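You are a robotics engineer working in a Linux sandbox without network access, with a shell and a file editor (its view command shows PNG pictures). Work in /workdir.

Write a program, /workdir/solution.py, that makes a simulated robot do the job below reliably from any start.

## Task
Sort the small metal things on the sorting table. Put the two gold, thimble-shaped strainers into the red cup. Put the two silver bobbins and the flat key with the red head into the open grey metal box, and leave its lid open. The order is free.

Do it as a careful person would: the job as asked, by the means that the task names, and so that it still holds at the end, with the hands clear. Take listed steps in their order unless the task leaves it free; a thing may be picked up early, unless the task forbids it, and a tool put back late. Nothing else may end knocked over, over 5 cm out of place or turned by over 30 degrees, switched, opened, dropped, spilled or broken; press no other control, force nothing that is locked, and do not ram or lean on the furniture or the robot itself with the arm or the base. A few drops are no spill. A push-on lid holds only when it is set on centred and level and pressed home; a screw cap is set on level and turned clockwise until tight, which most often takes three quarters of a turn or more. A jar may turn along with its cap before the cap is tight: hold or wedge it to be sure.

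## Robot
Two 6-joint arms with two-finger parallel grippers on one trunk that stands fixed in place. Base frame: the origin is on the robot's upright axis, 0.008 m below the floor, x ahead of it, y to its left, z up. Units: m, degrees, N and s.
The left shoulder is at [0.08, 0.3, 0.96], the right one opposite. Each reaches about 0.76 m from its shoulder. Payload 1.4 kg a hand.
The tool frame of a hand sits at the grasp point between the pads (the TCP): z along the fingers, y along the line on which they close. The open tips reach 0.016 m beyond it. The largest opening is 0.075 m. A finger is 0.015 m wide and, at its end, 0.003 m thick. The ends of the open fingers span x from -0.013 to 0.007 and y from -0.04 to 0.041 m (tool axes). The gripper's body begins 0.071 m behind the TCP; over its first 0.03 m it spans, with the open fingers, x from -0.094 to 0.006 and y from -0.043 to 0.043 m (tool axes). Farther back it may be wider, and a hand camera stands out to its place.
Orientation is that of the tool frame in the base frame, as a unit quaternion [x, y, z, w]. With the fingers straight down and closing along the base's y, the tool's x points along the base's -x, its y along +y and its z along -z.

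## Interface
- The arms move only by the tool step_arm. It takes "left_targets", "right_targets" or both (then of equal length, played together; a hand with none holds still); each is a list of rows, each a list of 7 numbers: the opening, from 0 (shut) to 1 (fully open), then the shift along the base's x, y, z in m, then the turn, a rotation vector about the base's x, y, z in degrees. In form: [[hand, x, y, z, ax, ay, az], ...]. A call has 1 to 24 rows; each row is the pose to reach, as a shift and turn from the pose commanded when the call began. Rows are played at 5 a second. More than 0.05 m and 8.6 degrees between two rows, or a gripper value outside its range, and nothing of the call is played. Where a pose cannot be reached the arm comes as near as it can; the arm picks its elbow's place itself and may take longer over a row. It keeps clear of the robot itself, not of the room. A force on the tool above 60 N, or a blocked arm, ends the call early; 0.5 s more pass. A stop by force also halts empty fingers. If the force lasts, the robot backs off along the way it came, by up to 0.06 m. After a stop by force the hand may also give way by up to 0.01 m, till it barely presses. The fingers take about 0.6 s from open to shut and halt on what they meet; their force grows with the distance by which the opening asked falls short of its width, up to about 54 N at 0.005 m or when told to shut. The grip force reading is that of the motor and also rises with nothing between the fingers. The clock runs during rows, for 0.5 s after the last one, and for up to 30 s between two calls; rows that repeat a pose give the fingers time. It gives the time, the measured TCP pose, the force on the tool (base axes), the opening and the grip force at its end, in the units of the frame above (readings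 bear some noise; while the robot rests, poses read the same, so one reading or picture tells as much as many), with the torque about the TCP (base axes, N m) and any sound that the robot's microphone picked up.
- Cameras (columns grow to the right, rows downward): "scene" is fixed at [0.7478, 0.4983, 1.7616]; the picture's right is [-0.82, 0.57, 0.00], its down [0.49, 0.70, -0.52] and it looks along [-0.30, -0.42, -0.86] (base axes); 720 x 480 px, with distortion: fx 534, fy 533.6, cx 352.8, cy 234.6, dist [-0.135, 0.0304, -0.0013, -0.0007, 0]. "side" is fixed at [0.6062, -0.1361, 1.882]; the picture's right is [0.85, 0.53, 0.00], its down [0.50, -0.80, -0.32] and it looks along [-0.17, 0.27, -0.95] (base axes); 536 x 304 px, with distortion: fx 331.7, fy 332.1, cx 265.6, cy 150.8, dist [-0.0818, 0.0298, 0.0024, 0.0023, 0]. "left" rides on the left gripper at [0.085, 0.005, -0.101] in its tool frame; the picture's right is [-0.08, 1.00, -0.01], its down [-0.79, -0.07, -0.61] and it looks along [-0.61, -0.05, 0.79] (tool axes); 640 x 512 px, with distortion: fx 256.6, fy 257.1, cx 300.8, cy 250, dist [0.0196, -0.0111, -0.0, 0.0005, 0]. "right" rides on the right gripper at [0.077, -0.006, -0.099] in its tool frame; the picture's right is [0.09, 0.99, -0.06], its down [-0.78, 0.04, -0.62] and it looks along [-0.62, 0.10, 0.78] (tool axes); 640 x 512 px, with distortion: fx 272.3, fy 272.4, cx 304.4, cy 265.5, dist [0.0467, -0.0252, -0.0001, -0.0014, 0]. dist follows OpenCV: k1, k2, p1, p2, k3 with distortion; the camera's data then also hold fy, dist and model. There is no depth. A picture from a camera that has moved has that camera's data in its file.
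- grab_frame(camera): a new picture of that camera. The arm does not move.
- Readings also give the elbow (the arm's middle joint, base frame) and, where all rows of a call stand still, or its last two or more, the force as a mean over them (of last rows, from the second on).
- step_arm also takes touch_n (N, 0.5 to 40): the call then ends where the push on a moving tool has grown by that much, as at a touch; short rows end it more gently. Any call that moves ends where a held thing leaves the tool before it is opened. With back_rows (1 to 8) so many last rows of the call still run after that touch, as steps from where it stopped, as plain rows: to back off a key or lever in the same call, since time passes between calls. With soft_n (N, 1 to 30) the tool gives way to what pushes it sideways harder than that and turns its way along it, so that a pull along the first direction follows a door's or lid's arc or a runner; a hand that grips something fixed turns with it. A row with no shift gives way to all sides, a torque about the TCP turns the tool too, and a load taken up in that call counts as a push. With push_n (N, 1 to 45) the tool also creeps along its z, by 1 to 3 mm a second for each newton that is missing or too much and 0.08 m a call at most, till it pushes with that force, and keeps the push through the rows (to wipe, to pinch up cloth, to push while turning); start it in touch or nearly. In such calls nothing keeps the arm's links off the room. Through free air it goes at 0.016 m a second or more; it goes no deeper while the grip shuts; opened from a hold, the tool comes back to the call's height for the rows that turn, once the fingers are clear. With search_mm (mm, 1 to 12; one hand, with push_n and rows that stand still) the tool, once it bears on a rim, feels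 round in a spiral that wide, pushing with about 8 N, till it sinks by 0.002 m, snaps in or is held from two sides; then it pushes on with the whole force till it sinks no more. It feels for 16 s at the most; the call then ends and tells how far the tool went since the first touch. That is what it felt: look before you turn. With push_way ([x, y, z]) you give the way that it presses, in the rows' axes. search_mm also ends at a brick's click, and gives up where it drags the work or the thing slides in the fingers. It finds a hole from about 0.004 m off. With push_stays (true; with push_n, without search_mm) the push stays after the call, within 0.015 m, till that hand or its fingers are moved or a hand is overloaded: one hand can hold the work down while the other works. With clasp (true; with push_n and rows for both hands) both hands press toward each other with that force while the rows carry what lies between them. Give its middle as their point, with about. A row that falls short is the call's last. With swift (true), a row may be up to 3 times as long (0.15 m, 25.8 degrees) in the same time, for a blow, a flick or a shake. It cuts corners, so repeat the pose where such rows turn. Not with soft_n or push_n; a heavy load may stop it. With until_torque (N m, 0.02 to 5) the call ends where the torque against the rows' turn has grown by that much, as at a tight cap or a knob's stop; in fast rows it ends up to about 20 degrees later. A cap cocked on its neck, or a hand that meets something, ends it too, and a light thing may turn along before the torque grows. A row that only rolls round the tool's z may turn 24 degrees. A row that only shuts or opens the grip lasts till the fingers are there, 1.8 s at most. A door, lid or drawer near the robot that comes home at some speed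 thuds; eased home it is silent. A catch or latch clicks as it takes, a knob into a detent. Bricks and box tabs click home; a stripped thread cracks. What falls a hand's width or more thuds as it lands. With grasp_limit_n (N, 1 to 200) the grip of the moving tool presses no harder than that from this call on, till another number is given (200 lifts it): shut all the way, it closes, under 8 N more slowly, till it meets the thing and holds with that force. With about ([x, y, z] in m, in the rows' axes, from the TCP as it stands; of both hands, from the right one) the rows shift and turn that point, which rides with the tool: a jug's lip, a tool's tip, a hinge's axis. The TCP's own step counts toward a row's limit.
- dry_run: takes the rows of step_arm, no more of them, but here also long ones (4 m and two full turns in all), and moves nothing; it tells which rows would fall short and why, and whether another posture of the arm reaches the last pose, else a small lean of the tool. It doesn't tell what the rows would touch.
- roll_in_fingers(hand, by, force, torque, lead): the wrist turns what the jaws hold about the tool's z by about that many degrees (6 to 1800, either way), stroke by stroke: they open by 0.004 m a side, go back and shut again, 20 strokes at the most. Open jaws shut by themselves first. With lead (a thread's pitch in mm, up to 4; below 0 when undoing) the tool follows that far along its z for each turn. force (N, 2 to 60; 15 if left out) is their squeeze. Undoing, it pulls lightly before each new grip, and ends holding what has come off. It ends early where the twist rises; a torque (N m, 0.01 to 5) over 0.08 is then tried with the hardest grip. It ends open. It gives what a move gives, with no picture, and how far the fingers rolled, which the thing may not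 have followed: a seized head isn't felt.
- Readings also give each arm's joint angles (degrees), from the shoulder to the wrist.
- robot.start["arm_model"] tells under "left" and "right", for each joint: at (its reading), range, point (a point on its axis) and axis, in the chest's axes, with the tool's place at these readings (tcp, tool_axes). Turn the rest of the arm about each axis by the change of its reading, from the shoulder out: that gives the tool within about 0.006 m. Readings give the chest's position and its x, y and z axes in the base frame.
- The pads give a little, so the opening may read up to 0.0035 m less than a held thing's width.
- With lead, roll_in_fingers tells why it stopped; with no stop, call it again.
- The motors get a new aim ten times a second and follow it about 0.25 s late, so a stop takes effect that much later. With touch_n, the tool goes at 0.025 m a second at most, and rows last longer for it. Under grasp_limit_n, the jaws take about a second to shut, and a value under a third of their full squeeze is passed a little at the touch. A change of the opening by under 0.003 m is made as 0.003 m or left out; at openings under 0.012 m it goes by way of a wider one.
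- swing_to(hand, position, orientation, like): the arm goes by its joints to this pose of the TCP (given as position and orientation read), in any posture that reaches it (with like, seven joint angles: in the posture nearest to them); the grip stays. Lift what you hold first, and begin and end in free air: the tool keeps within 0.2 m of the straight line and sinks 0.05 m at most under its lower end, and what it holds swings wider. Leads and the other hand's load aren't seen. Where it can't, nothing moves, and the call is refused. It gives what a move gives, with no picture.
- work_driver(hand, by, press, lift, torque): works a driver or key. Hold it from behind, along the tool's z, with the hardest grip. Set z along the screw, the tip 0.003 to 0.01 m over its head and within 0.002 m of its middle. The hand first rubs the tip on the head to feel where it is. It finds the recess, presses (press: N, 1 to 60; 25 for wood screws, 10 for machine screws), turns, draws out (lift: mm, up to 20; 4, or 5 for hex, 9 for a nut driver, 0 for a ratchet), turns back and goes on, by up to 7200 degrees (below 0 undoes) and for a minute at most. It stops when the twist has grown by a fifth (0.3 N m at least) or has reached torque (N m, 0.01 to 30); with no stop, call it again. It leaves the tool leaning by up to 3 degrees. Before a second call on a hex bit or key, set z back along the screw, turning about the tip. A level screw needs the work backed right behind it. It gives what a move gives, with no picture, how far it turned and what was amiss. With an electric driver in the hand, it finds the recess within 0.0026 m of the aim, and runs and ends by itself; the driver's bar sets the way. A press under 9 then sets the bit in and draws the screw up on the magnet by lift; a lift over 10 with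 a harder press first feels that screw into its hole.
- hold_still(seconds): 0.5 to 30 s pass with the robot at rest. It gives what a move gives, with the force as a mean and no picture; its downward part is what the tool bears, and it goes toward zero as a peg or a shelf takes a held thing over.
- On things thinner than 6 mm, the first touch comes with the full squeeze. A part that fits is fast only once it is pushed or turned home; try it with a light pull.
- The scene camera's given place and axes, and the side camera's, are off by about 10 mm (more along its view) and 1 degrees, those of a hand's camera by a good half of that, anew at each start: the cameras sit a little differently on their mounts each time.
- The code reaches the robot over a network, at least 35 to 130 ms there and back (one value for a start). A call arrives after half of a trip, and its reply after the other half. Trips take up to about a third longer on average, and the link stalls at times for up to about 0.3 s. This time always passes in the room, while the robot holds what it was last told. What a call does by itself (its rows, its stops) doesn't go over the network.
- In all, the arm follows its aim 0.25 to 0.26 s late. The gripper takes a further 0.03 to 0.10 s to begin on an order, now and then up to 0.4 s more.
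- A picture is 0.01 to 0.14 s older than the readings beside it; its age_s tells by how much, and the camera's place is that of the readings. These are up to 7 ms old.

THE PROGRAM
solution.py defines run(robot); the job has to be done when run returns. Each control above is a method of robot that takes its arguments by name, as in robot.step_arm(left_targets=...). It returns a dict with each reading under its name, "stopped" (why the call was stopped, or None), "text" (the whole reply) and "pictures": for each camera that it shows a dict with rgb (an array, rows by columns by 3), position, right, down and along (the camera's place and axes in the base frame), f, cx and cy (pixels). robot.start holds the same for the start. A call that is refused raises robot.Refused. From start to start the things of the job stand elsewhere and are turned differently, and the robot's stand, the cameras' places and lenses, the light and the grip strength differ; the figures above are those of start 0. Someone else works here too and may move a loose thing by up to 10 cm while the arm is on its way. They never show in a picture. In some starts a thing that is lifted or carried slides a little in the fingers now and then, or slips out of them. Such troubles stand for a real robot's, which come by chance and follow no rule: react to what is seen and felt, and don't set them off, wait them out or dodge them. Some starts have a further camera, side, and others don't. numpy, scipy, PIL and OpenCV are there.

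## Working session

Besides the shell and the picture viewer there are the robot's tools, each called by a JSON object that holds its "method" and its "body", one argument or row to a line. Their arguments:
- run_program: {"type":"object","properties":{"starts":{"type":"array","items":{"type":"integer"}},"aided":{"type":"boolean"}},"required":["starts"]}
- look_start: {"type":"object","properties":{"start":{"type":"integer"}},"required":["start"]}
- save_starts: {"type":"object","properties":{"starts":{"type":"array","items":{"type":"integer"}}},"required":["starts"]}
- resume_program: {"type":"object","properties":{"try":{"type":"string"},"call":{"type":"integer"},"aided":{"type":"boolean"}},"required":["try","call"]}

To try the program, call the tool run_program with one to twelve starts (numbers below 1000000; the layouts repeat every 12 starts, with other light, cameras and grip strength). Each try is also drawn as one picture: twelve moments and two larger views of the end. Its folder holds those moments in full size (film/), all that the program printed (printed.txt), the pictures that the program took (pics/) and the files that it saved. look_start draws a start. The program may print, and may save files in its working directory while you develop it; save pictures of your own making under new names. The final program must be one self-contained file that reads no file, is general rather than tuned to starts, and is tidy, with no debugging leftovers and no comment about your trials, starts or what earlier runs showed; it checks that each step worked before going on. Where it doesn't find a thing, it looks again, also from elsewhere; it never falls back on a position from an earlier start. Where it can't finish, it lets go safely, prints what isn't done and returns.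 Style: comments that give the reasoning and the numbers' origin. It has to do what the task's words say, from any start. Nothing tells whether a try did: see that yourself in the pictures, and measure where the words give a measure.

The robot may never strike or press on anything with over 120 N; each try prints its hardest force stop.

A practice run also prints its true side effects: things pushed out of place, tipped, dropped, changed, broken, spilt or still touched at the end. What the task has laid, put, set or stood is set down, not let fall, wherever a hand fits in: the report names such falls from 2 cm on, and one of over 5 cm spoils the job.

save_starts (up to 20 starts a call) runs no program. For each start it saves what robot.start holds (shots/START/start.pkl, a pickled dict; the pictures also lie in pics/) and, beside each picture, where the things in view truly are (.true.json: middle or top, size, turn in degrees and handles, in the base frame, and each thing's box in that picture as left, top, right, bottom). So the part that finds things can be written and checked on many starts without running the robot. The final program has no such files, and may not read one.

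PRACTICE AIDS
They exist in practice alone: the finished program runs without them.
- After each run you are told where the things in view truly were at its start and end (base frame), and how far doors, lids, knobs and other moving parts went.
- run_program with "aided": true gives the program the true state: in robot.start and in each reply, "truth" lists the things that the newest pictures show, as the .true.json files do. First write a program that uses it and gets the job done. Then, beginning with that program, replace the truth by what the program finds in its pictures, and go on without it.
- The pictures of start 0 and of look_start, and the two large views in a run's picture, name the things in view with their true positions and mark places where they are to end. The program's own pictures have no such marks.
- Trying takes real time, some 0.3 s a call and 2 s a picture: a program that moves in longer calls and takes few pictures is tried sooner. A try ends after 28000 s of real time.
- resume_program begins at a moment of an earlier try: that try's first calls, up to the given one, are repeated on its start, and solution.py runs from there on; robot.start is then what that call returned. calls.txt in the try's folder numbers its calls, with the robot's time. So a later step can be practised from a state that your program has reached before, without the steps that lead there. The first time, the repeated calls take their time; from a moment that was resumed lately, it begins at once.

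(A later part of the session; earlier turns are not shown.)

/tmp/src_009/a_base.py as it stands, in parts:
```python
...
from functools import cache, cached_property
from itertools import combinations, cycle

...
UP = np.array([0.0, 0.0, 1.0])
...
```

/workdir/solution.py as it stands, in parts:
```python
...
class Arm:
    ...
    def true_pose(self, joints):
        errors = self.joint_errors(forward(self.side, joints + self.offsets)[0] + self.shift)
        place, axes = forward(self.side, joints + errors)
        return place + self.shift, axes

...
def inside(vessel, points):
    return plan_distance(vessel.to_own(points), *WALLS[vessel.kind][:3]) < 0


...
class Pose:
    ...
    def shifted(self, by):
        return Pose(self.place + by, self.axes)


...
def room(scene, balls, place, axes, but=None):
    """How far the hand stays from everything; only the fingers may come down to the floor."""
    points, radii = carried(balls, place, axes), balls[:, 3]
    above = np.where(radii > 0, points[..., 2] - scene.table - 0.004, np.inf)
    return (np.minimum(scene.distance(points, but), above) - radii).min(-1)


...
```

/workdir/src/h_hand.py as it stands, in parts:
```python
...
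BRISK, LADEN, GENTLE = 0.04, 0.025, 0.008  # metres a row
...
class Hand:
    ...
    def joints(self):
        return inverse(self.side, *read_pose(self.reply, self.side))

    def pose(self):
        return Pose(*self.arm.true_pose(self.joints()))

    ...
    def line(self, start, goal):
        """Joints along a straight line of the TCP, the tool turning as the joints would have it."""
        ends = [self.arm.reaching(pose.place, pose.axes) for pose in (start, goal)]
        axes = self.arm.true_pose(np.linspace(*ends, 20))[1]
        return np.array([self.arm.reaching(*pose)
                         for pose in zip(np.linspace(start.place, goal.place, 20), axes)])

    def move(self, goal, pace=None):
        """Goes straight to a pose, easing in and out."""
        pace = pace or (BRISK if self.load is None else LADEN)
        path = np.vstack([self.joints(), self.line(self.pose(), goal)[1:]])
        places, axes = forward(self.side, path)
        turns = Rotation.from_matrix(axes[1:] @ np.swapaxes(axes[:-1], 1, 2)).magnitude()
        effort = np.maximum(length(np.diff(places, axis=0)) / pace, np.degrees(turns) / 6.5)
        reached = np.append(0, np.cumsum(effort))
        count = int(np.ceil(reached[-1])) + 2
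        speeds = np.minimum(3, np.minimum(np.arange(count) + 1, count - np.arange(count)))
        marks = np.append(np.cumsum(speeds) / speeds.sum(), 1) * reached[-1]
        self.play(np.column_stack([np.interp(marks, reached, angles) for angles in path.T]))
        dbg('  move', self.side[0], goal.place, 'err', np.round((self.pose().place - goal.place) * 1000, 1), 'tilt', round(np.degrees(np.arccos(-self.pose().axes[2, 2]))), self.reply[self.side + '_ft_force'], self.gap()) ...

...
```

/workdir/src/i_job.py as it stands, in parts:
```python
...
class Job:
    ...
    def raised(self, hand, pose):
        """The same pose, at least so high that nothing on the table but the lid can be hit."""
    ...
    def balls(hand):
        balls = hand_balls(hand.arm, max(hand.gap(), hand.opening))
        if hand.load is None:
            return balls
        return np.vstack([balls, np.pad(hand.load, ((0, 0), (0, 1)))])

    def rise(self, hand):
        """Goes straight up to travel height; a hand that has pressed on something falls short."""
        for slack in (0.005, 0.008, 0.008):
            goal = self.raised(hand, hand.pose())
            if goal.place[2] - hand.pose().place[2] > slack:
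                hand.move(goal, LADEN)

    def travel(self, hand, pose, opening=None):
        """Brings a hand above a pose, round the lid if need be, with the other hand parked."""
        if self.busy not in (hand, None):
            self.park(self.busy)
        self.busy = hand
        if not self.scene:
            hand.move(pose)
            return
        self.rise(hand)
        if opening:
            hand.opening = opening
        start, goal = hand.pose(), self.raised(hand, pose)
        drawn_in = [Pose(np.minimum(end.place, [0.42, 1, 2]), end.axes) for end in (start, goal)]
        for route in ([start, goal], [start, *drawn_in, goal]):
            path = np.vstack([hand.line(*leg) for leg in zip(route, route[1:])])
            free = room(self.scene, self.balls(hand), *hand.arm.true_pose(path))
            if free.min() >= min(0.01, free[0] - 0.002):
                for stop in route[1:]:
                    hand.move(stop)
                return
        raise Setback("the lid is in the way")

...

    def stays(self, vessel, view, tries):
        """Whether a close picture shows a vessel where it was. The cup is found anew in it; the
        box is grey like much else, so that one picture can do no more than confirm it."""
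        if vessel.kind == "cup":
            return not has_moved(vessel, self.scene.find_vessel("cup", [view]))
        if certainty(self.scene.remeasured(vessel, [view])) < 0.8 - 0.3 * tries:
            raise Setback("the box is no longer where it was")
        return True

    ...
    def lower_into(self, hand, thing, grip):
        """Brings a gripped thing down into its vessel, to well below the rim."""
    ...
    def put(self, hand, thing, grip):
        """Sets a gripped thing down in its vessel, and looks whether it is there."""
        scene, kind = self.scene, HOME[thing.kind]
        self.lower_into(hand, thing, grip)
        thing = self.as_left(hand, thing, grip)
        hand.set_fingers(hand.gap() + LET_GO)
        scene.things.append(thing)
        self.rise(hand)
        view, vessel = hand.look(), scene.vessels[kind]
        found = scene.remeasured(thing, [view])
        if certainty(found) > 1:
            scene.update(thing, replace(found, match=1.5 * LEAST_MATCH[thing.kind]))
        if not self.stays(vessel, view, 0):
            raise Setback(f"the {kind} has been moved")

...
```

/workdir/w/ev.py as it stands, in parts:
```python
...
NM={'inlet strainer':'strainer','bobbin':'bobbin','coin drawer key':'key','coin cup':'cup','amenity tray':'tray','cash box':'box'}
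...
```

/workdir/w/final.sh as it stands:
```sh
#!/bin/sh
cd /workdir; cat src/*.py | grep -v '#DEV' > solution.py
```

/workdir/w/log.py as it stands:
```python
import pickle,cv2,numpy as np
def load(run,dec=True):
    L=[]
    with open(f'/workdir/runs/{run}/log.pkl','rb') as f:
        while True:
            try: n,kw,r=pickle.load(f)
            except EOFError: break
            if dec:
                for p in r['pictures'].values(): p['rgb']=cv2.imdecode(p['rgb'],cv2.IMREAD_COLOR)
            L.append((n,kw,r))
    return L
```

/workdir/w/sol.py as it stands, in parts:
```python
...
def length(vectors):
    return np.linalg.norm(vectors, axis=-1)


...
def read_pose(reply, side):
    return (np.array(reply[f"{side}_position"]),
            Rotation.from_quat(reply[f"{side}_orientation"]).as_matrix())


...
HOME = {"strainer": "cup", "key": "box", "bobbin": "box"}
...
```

View /workdir/runs/015_start129/film.png

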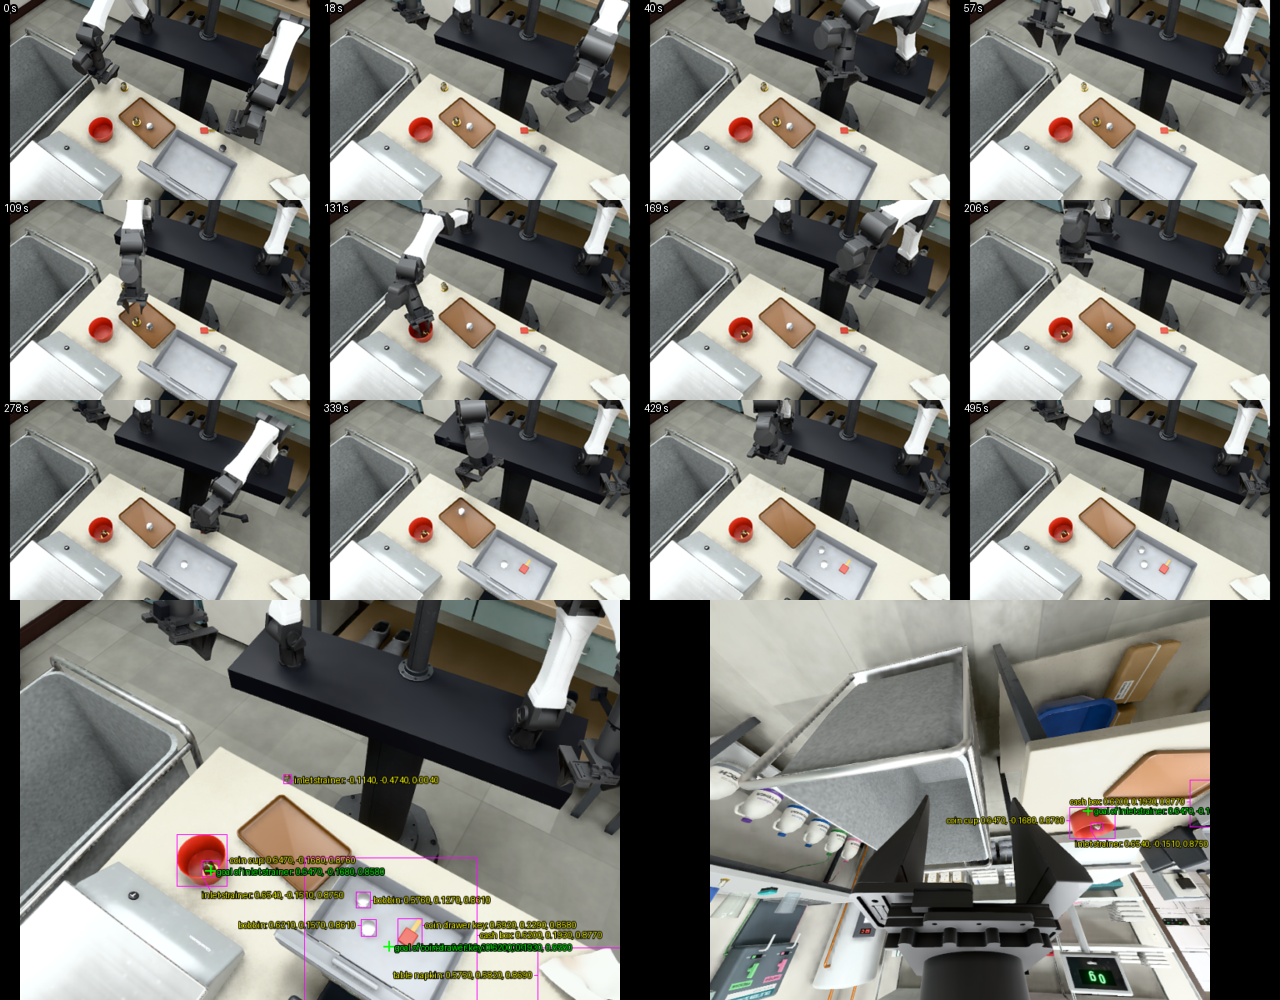

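```bash
cd /workdir/w && export OMP_NUM_THREADS=1 OPENBLAS_NUM_THREADS=1; cat > creep.py <<'E'
import sys,glob
from ev import *
from log import load
from collections import defaultdict
S=defaultdict(list)
for d in sorted(g for a in sys.argv[1:] for g in glob.glob(f'/workdir/runs/{a}*')):
    run=d.split('/')[-1]
    try: L=load(run,False)
    except Exception: continue
    cur=None
    for k,(n,kw,r) in enumerate(L):
        if n!='step_arm': continue
        h='left' if 'left_targets' in kw else 'right'; op=kw[h+'_targets'][-1][0]; p,R=read_pose(r,h); gap=r[h+'_finger_gap']
        if op>0:
            if cur and len(cur['d'])>2: S[cur['kind']].append(cur)
            cur=None; continue
        T=[t for t in r.get('truth',[]) if NM.get(t['name']) in HOME]
        if not T: continue
        t=min(T,key=lambda t:length(np.array(t['centre'])-p)); rel=(np.array(t['centre'])-p)@R
        if cur is None:
            if gap>.004 and length(rel)<.04: cur=dict(run=run,k=k,kind=NM[t['name']],rel=rel,d=[],g=[gap])
        elif length(rel)<.06: cur['d'].append(length(rel-cur['rel'])); cur['g'].append(gap)
for kind,C in S.items():
    m=np.array([max(c['d'][:3]) for c in C])*1000; print(kind,len(C),'creep mm pct',np.percentile(m,[50,90,100]).round(1))
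    for c in C:
        if max(c['d'][:3])>.002: print('   ',c['run'],c['k'],np.round(np.array(c['d'])*1000,1),np.round(np.array(c['g'])*1000,1))
E
python creep.py 005 006 008 009 010 013
```

```text
strainer 54 creep mm pct [ 5.4  8.2 18.3]
    006_start25 61 [2.1 8.6 9.  8.1 7.9 7.5 7.3 6.4 6.8] [19.2 18.8 18.8 18.8 18.8 18.8 18.8 18.8 18.8 18.8]
    006_start25 82 [1.3 1.6 4.1 2.7 4.7 1.8 0.9] [20.3 20.3 20.3 20.3 20.3 20.3 20.3 20.3]
    006_start25 144 [1.6 3.  2.9 3.3 2.9 3.  4.3 3.7] [19.6 19.4 19.4 19.4 19.4 19.4 19.4 19.4 19.4]
    008_start24 78 [0.8 4.4 4.3 4.8 4. ] [18.5 18.5 18.2 18.2 18.2 18.2]
    008_start24 132 [1.6 5.7 4.5 4.  3.9] [18.9 18.9 18.9 18.9 18.9 18.9]
    008_start26 82 [ 1.8 12.9 13.7  7.8  8.3  8.5] [19.2 18.9 18.9 18.9 18.9 18.9 18.9]
    008_start26 101 [1.4 2.2 3.3 2.5 2.5 1.9] [18.6 18.6 18.6 18.6 18.6 18.6 18.6]
    008_start30 61 [0.9 1.7 5.6 0.7 1.4] [19.2 19.2 19.2 19.2 19.2 19.2]
    008_start30 78 [1.  5.5 4.7 1.8 1.7] [19.6 19.6 19.6 19.6 19.6 19.6]
    008_start32 82 [1.1 5.8 6.5 4.1 4.4 2.3 2.4 1.6] [19.7 19.7 19.7 19.7 19.7 19.7 19.7 19.7 19.7]
    008_start32 119 [1.  6.8 7.7 5.5 5. ] [20.5 20.5 20.5 20.5 20.5 20.5]
    008_start32 351 [1.1 4.9 4.7 4.8 3.7] [19.2 19.2 19.2 19.2 19.2 19.2]
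    008_start35 97 [0.9 2.2 1.9 2.5 2.7] [19.4 19.3 19.3 19.3 19.3 19.3]
    009_start36 63 [1.2 3.2 3.1 3.4 2.8] [19.1 19.1 18.9 18.9 18.9 18.9]
    009_start36 82 [0.9 3.4 4.  2.9 3.2] [19.5 19.5 19.5 19.5 19.5 19.5]
    009_start37 62 [1.8 8.1 8.3 6.4 6.4] [18.5 18.5 18.5 18.5 18.5 18.5]
    009_start37 79 [2.  5.3 3.3 2.  2.1 3.2] [20. 20. 20. 20. 20. 20. 20.]
    009_start38 98 [1.1 3.6 5.4 4.3 3.8 3.2] [19.3 19.3 19.3 19.3 19.3 19.3 19.3]
    009_start38 178 [1.  3.2 2.7 3.6 3.5] [20.2 20.2 20.2 20.2 20.2 20.2]
    009_start39 62 [1.1 8.8 7.  6.5 7.7 4.5 3.1 2.8] [19.9 19.9 19.9 19.9 19.9 19.9 19.9 19.9 19.9]
    009_start39 84 [0.1 4.8 6.3 9.3 7.1 7.6] [19.5 19.5 19.5 19.5 19.5 19.5 19.5]
    009_start40 62 [1.6 5.  6.8 4.1 3.7] [20.3 20.3 20.3 20.3 20.3 20.3]
    009_start40 80 [0.9 5.9 7.  1.1 1.6] [19.2 19.2 19.2 19.2 19.2 19.2]
    009_start41 62 [1.5 4.2 3.7 2.7 2.1] [19. 19. 19. 19. 19. 19.]
    009_start41 80 [0.8 5.1 4.3 4.5 4.8] [19.2 19.2 19.2 19.2 19.2 19.2]
    009_start42 61 [1.3 1.5 3.7 3.6 3.2 2.5] [18.2 18.2 18.2 18.2 18.2 18.2 18.2]
    009_start42 79 [0.1 6.2 4.6 1.3 1.5] [18.5 18.5 18.5 18.5 18.5 18.5]
    009_start43 132 [1.7 3.5 4.8 2.9 2.3] [18.8 18.8 18.8 18.8 18.8 18.8]
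    009_start43 151 [0.8 3.1 3.1 2.9 2.4 3.1 3.7] [19.1 19.1 19.1 19.1 19.1 19.1 19.1 19.1]
    009_start44 62 [1.1 5.8 6.1 5.8 5.9] [18.8 18.8 18.8 18.8 18.8 18.8]
    009_start44 80 [1.1 3.5 3.6 3.  3.1] [18.8 18.8 18.8 18.8 18.8 18.8]
    009_start45 96 [1.4 4.6 4.8 4.7 4.6 4.1] [19.2 18.9 18.9 18.9 18.9 18.9 18.9]
    009_start45 173 [0.7 4.4 4.5 4.8 4.3] [19.2 19.2 18.5 18.5 18.5 18.5]
    009_start46 62 [1.9 4.5 5.9 5.2 5.1] [18.4 18.4 18.4 18.4 18.4 18.4]
    009_start46 81 [1.9 5.  7.9 5.9 7.2 5.2 5. ] [19.2 19.2 19.2 19.2 19.2 19.2 19.2 19.2]
    009_start47 62 [0.9 2.3 2.1 1.2 1.4 1.3 1.4] [18.8 18.8 18.8 18.8 18.8 18.8 18.8 18.8]
    010_start48 151 [1.4 4.6 4.7 4.6 3.3] [18.9 18.6 18.6 18.6 18.6 18.6]
    010_start49 305 [ 1.2  8.7 10.9  5.7  6.1  6.7] [20.2 20.2 20.2 20.5 20.5 20.5 20.5]
    010_start49 324 [1.3 6.1 6.1 6.2 5.8 4.8] [18.6 18.2 18.2 18.2 18.2 17.9 17.9]
    010_start51 153 [1.5 4.  5.7 5.5 6.2 5.8] [18.6 18.2 18.2 18.2 18.2 18.2 18.2]
    010_start55 97 [1.9 6.3 6.3 4.8 5.3] [18.9 18.9 18.4 18.4 18.4 18.4]
    010_start58 61 [2.  5.2 6.3 7.1 9.4] [18.5 18.5 18.5 18.5 17.8 17.6]
    013_start60 148 [1.4 4.  3.6 4.6 3.  3.1] [19.5 19.5 19.5 19.5 19.5 19.5 19.5]
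    013_start62 335 [2.7 3.2 5.1 1.9 2.8] [20. 20. 20. 20. 20. 20.]
    013_start62 354 [ 0.8 17.1 18.3 17.9 19.2 14.5 13.1 12.6] [19.8 19.8 19.8 19.8 19.8 19.8 19.8 19.8 19.8]
    013_start65 118 [0.5 4.9 5.4 5.  5.5 5.3 1.2 0.9 0.4 0.9] [18.5 18.5 18.5 18.5 18.5 18.5 18.5 18.5 18.5 18.5 18.5]
    013_start65 158 [1.6 6.6 7.1 6.6 6.7 6.4 3.2 1.9 1.7 2.4] [18.5 18.5 18.5 18.5 18.5 18.5 18.5 18.5 18.5 18.5 18.5]
    013_start65 274 [1.4 4.9 5.5 5.  4.8 4.4 1.5 1.1 0.7 1.1] [18.2 18.2 18.2 18.2 18.2 18.2 18.2 18.2 18.2 18.2 18.2]
    013_start65 314 [1.6 6.3 6.2 6.5 6.7 6.6 6.8 7.1] [18.5 18.5 18.5 18.5 18.5 18.5 18.5 18.5 18.5]
    013_start66 90 [1.1 7.8 3.7 2.5 2.7 2.4] [19.2 19.2 19.2 19.2 19.2 19.2 19.2]
    013_start69 178 [ 0.6  3.3  1.9 41.4] [17.6 17.6 17.6 17.6  0. ]
    013_start71 90 [1.4 3.  4.1 3.8 3.4 2.1 2.8] [17.6 17.6 17.6 17.6 17.6 17.6 17.6 17.6]
key 32 creep mm pct [ 5.8 14.8 17.5]
    006_start25 183 [1.7 3.2 3.8 2.5 3.3 3.5 3.3 2.  2.5] [25.1 25.1 25.1 25.1 25.1 25.1 25.1 25.1 25.1 25.1]
    008_start24 168 [1.2 1.9 2.8 2.1 2.  2.3] [25.2 25.2 25.2 25.2 25.2 25.2 25.2]
    008_start26 155 [ 1.6  2.7 15.  15.3 15.3 14.2 14.3] [25.1 25.1 25.1 25.1 25.1 25.1 25.1 25.1]
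    008_start30 114 [1.9 2.  4.4 6.  6.1 5.4 5.8] [25.2 25.2 25.2 25.2 25.2 25.2 25.2 25.2]
    008_start32 138 [ 1.5  1.8  8.2 10.7 10.9 11.7 11.3 11.7  5.3  4.2  3.8  3.3] [25.1 25.1 25.1 25.  25.  25.  25.  25.  25.  25.  25.  25.  25. ]
    008_start32 183 [ 5.3  5.5 10.5 10.7 11.  10.  10.5] [25.1 25.  25.  25.  25.  25.  25.  25. ]
    008_start35 135 [1.8 3.6 2.5 3.2 2.8 3.  1.9] [25. 25. 25. 25. 25. 25. 25. 25.]
    009_start36 120 [1.9 2.5 2.6 4.2 2.3 2.3 4.1] [25.2 25.2 25.2 25.2 25.2 25.2 25.2 25.2]
    009_start37 101 [1.9 4.  4.1 3.9 3.5] [25.2 25.2 25.2 25.2 25.2 25.2]
    009_start38 138 [ 1.5  1.8 15.6 14.8 15.1 14.5 14.6] [25. 25. 25. 25. 25. 25. 25. 25.]
    009_start39 106 [ 2.4  2.5 11.2  9.3  9.4  9.2  8.3] [25.2 25.2 25.2 25.2 25.2 25.2 25.2 25.2]
    009_start40 101 [ 2.4  3.3  4.6 13.6  4.2  2.6  2.8  2.6  2.3  2.2] [25.2 25.  25.  25.  25.  25.  25.  25.  25.  25.  25. ]
    009_start40 159 [ 2.6  2.9  4.1 15.5 15.9  9.6  9.   9.   8.4] [25.2 25.  25.  25.  25.  25.  25.  25.  25.  25. ]
    009_start41 102 [2.  6.1 7.6 8.9 8.8 9.3] [25.2 25.2 25.2 25.2 25.2 25.2 25.2]
    009_start42 137 [2.1 8.7 7.5 5.4 5.8 5.2] [25.1 25.1 25.1 25.1 25.1 25.1 25.1]
    009_start43 173 [1.9 1.9 3.6 3.7 3.7 2.9 3.6 3.7] [25.1 25.1 25.1 25.1 25.1 25.1 25.1 25.1 25.1]
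    009_start44 101 [1.2 1.7 7.9 8.  8.3 7.9 7.7 8.6] [25.2 25.2 25.2 25.2 25.2 25.2 25.2 25.2 25.2]
    009_start45 136 [1.6 5.8 4.6 1.3 1.7 2. ] [25.2 25.2 25.2 25.2 25.2 25.2 25.2]
    009_start46 122 [ 1.1 10.6  1.7  1.5  1.6  1.7] [25.1 25.1 25.1 25.1 25.1 25.1 25.1]
    009_start46 160 [ 2.3 11.8 11.8 10.1  9.2] [25.2 25.2 25.2 25.2 25.2 25.2]
    009_start47 125 [0.9 4.7 2.5 1.  2.1 2. ] [25.2 25.2 25.2 25.2 25.2 25.2 25.2]
    010_start49 249 [1.5 3.2 3.  1.8 1.2] [25. 25. 25. 25. 25. 25.]
    010_start52 187 [ 1.9 17.5 17.  10.6  9.6  9.3] [25.2 25.2 25.2 25.2 25.2 25.2 25.2]
    010_start55 163 [1.5 1.5 2.3 1.5 2.8 2.6 3.3 2.5] [25. 25. 25. 25. 25. 25. 25. 25. 25.]
    010_start58 235 [ 2.1 13.1 13.2 12.8 11.  10.9 11.3] [25.3 25.1 25.1 25.1 25.1 25.1 25.1 25.1]
    013_start62 296 [ 1.  16.9 17.  16.1 15.6 16.4] [25.3 25.3 25.3 25.3 25.3 25.3 25.3]
    013_start65 197 [2.  8.7 8.6 9.  8.7 9.6] [25.2 25.2 25.2 25.2 25.2 25.2 25.2]
    013_start66 171 [2.3 6.8 5.  3.4 3.8 3.6 2.4] [25.2 25.2 25.2 25.2 25.2 25.2 25.2 25.2]
    013_start69 269 [1.  4.8 5.8 5.7 7.8 8.2] [25.1 25.1 25.1 25.1 25.1 25.1 25.1]
    013_start71 196 [1.5 3.6 2.4 2.9 2.6 3.1] [25.1 25.1 25.1 25.1 25.1 25.1 25.1]
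bobbin 56 creep mm pct [ 4.1 10.2 15.4]
    006_start25 206 [0.9 2.1 2.1 1.4 1.6] [23.4 23.4 23.4 23.4 23.4 23.4]
    006_start25 224 [1.7 2.9 2.1 1.2 1.6 1.5] [24.1 24.1 24.1 24.1 24.1 24.1 24.1]
    008_start24 187 [0.8 2.2 2.6 2.5 2.9 2.5] [23.8 23.8 23.8 23.8 23.8 23.8 23.8]
    008_start26 137 [1.3 3.9 3.2 4.6 3.9] [23.6 23.6 23.6 23.6 23.6 23.6]
    008_start26 192 [ 3.9 12.4 11.9 11.4 11.5  8.1  7.2  7.4] [23.9 23.9 23.9 23.9 23.9 23.9 23.9 23.9 23.9]
    008_start30 96 [2.  2.9 3.  2.5 3.8] [24.1 24.1 24.1 24.1 24.1 24.1]
    008_start30 134 [0.9 5.8 5.9 5.8 5.5 5. ] [24.1 24.1 24.1 24.1 24.1 24.1 24.1]
    008_start32 237 [0.5 2.7 3.5 0.9 3.  1.2 1.5 1. ] [23.6 23.6 23.6 23.6 23.6 23.6 23.6 23.6 23.6]
    008_start32 293 [0.7 4.5 5.5 2.4 2.3 2.7 2.  4. ] [23.6 23.6 23.6 23.6 23.6 23.6 23.6 23.6 23.6]
    008_start32 315 [0.7 4.6 4.6 3.8 4.1 4. ] [23.6 23.6 23.6 23.6 23.6 23.6 23.6]
    008_start35 153 [1.3 3.  3.8 2.8 3.7 3.5] [23.8 23.8 23.8 23.8 23.8 23.8 23.8]
    008_start35 189 [0.9 4.  2.7 3.3 3.4] [23.8 23.8 23.8 23.3 23.3 23.3]
    008_start35 223 [1.8 4.1 3.6 5.2 3.3 2.4 2.5 2.8] [23.2 23.2 23.2 23.2 23.2 23.2 23.2 23.2 23.2]
    008_start35 263 [1.2 3.1 3.1 4.  2.6 2.8] [23.4 23.4 23.4 23.4 23.4 23.4 23.4]
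    009_start36 163 [0.9 4.7 4.8 5.1 4.9 4.8] [23.9 23.9 23.9 23.9 23.9 23.9 23.9]
    009_start37 119 [0.9 2.2 1.2 1.  1.7 1.4] [23.7 23.7 23.7 23.7 23.7 23.7 23.7]
    009_start37 138 [1.5 3.1 3.3 3.  2.8] [23.7 23.7 23.7 23.7 23.7 23.7]
    009_start38 118 [ 1.1 11.7 12.5  5.2  4.4] [23.8 23.8 23.8 23.8 23.8 23.8]
    009_start38 159 [4.4 6.6 6.1 5.2 4.5] [23.9 23.9 23.9 23.9 23.9 23.9]
    009_start39 125 [1.  3.9 3.6 4.2 3. ] [23.9 23.9 23.9 23.9 23.9 23.9]
    009_start39 143 [ 1.2  0.7 11.6 11.5 12.2 10.3  9.8] [24.1 23.9 23.9 23.9 23.9 23.9 23.9 23.9]
    009_start40 182 [ 1.6 13.6 13.7  8.   6.6  7.   6.9] [23.7 23.7 23.6 23.6 23.6 23.6 23.6 23.6]
    009_start40 237 [7.6 8.8 8.1 5.2 5.  5.5] [23.2 23.2 23.2 23.2 23.2 23.2 23.2]
    009_start41 138 [2.5 8.2 8.6 7.5 7.8] [24. 24. 24. 24. 24. 24.]
    009_start42 98 [0.4 1.3 2.3 1.7 1.5] [24.1 24.1 24.1 24.1 24.1 24.1]
    009_start42 155 [2.4 6.9 7.4 7.3 6.9 7. ] [23.8 23.1 23.1 23.1 23.1 23.1 23.1]
    009_start43 194 [1.3 4.3 2.8 2.4 3.1] [24.1 24.1 24.1 24.1 24.1 24.1]
    009_start43 212 [1.  4.3 4.9 3.3 3.6] [23.8 23.8 23.8 23.8 23.8 23.8]
    009_start44 122 [1.1 2.7 2.3 2.3 0.7] [23.6 23.6 23.6 23.6 23.6 23.6]
    009_start44 140 [0.8 8.2 8.  8.3 8. ] [23.6 23.6 23.6 23.6 23.6 23.6]
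    009_start45 116 [1.  6.8 7.1 3.8 3.4 3.6] [23.8 23.8 23.8 23.8 23.8 23.8 23.8]
    009_start45 154 [3.6 2.9 3.5 4.5 5.3] [23.8 23.8 23.8 23.8 23.8 23.8]
    009_start46 101 [1.6 3.6 4.5 3.2 2.8 3. ] [24.1 24.1 24.1 24.1 24.1 24.1 24.1]
    009_start46 177 [5.5 2.6 2.4 3.3 3.9] [24. 24. 24. 24. 24. 24.]
    009_start47 104 [1.  0.8 2.1 3.3 3.5 3. ] [23.8 23.8 23.8 23.8 23.8 23.8 23.8]
    009_start47 143 [0.3 3.9 3.9 2.4 2.4] [23.8 23.8 23.8 23.8 23.8 23.8]
    010_start48 255 [2.4 1.6 1.1 2.9 2.2 2. ] [23.9 23.9 23.9 23.9 23.9 23.9 23.9]
    010_start49 266 [0.6 3.  1.6 1.6 1.2] [23.4 23.4 23.4 23.4 23.4 23.4]
    010_start49 284 [1.5 2.3 2.  2.5 2.6 2.6 2.6] [24. 24. 24. 24. 24. 24. 24. 24.]
    010_start51 219 [1.1 4.6 3.  2.5 2.7 2.9] [23.7 23.7 23.7 23.7 23.7 23.7 23.7]
    010_start52 206 [1.6 5.9 6.5 2.4 3. ] [23.6 23.6 23.6 23.6 23.6 23.6]
    010_start55 184 [1.3 3.9 3.7 2.1 1.6] [23.9 23.9 23.9 23.9 23.9 23.9]
    010_start58 255 [4.3 4.8 5.9 8.  7.1 7. ] [24.2 24.2 24.2 24.2 24.2 24.2 24.2]
    010_start58 274 [ 2.1 13.9 15.4 13.5  8.5  7.1  6.   6.5] [24.2 24.2 24.2 24.2 24.2 24.2 24.2 24.2 24.2]
    013_start60 219 [1.1 2.  2.9 3.6 3.3] [23.9 23.9 23.9 23.9 23.9 23.9]
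    013_start62 279 [0.6 4.3 4.2 1.8 1.9] [24. 24. 24. 24. 24. 24.]
    013_start62 315 [ 3.8 11.7 12.1 11.2 12.  11.7] [24. 24. 24. 24. 24. 24. 24.]
    013_start66 193 [1.3 5.  5.1 2.2 3.9] [24. 24. 24. 24. 24. 24.]
    013_start66 211 [1.3 2.2 2.5 1.4 2.2] [23.2 23.2 23.2 23.2 23.2 23.2]
    013_start69 288 [5.5 3.6 3.7 3.8 5.4 5.4 4.9] [24. 24. 24. 24. 24. 24. 24. 24.]
    013_start71 214 [0.5 4.4 3.8 3.8 4.  4.1] [23.5 23.5 23.5 23.5 23.5 23.5 23.5]
```

```bash
cd /workdir && python - <<'E'
def rep(f,a,b):
    p='src/'+f; s=open(p).read(); assert s.count(a)==1,(f,a); open(p,'w').write(s.replace(a,b))
rep('h_hand.py','''    def move(self, goal, pace=None):
        """Goes straight to a pose, easing in and out."""
        pace = pace or (BRISK if self.load is None else LADEN)
        path = np.vstack([self.joints(), self.line(self.pose(), goal)[1:]])
''','''    def lines(self, route):
        return np.vstack([self.line(*leg) for leg in pairwise(route)])

    def move(self, goal, pace=None, via=()):
        """Goes to a pose in straight lines, easing in and out."""
        pace = pace or (BRISK if self.load is None else LADEN)
        path = np.vstack([self.joints(), self.lines([self.pose(), *via, goal])[1:]])
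''')
rep('a_base.py','import combinations, cycle','import combinations, cycle, pairwise')
rep('i_job.py','''            path = np.vstack([hand.line(*leg) for leg in zip(route, route[1:])])
            free = room(self.scene, self.balls(hand), *hand.arm.true_pose(path))
''','''            free = self.room_along(hand, route)
''')
rep('i_job.py','''    def rise(self, hand):
''','''    def room_along(self, hand, route):
        return room(self.scene, self.balls(hand), *hand.arm.true_pose(hand.lines(route)))

    def rise(self, hand):
''')
rep('i_job.py','''    def stays(self, vessel, view, tries):
''','''    def lift_off(self, hand, vessel):
        """Lifts a load on a slant toward its vessel, where there is room for that. What stands
        outside the tray may be close to the table's edge, which is no place to hold it high."""
        start = hand.pose().shifted(0.025 * UP)
        if inside(self.scene.vessels["tray"], start.place):
            return
        for share in (0.5, 0.3):
            goal = self.raised(hand, start.shifted((vessel.place - start.place) * [share, share, 0]))
            if self.room_along(hand, [start, goal]).min() > 0.015:
                hand.move(goal, via=[start])
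                return

    def stays(self, vessel, view, tries):
''')
rep('i_job.py','''        self.lower_into(hand, thing, grip)
''','''        self.lift_off(hand, scene.vessels[kind])
        self.lower_into(hand, thing, grip)
''')
rep('i_job.py','''        for share in (0.5, 0.3):
            goal = self.raised(hand, start.shifted((vessel.place - start.place) * [share, share, 0]))
''','''        way = (vessel.place - start.place) * [1, 1, 0]
        for share in (0.5, 0.3):
            goal = self.raised(hand, start.shifted(share * way))
''')
E
sh w/final.sh; awk 'length>100{print FILENAME": "FNR": "length}' solution.py; sh w/mk.sh;  python -c "import ast;ast.parse(open('solution.py').read())"
```

```text
(no output)
```

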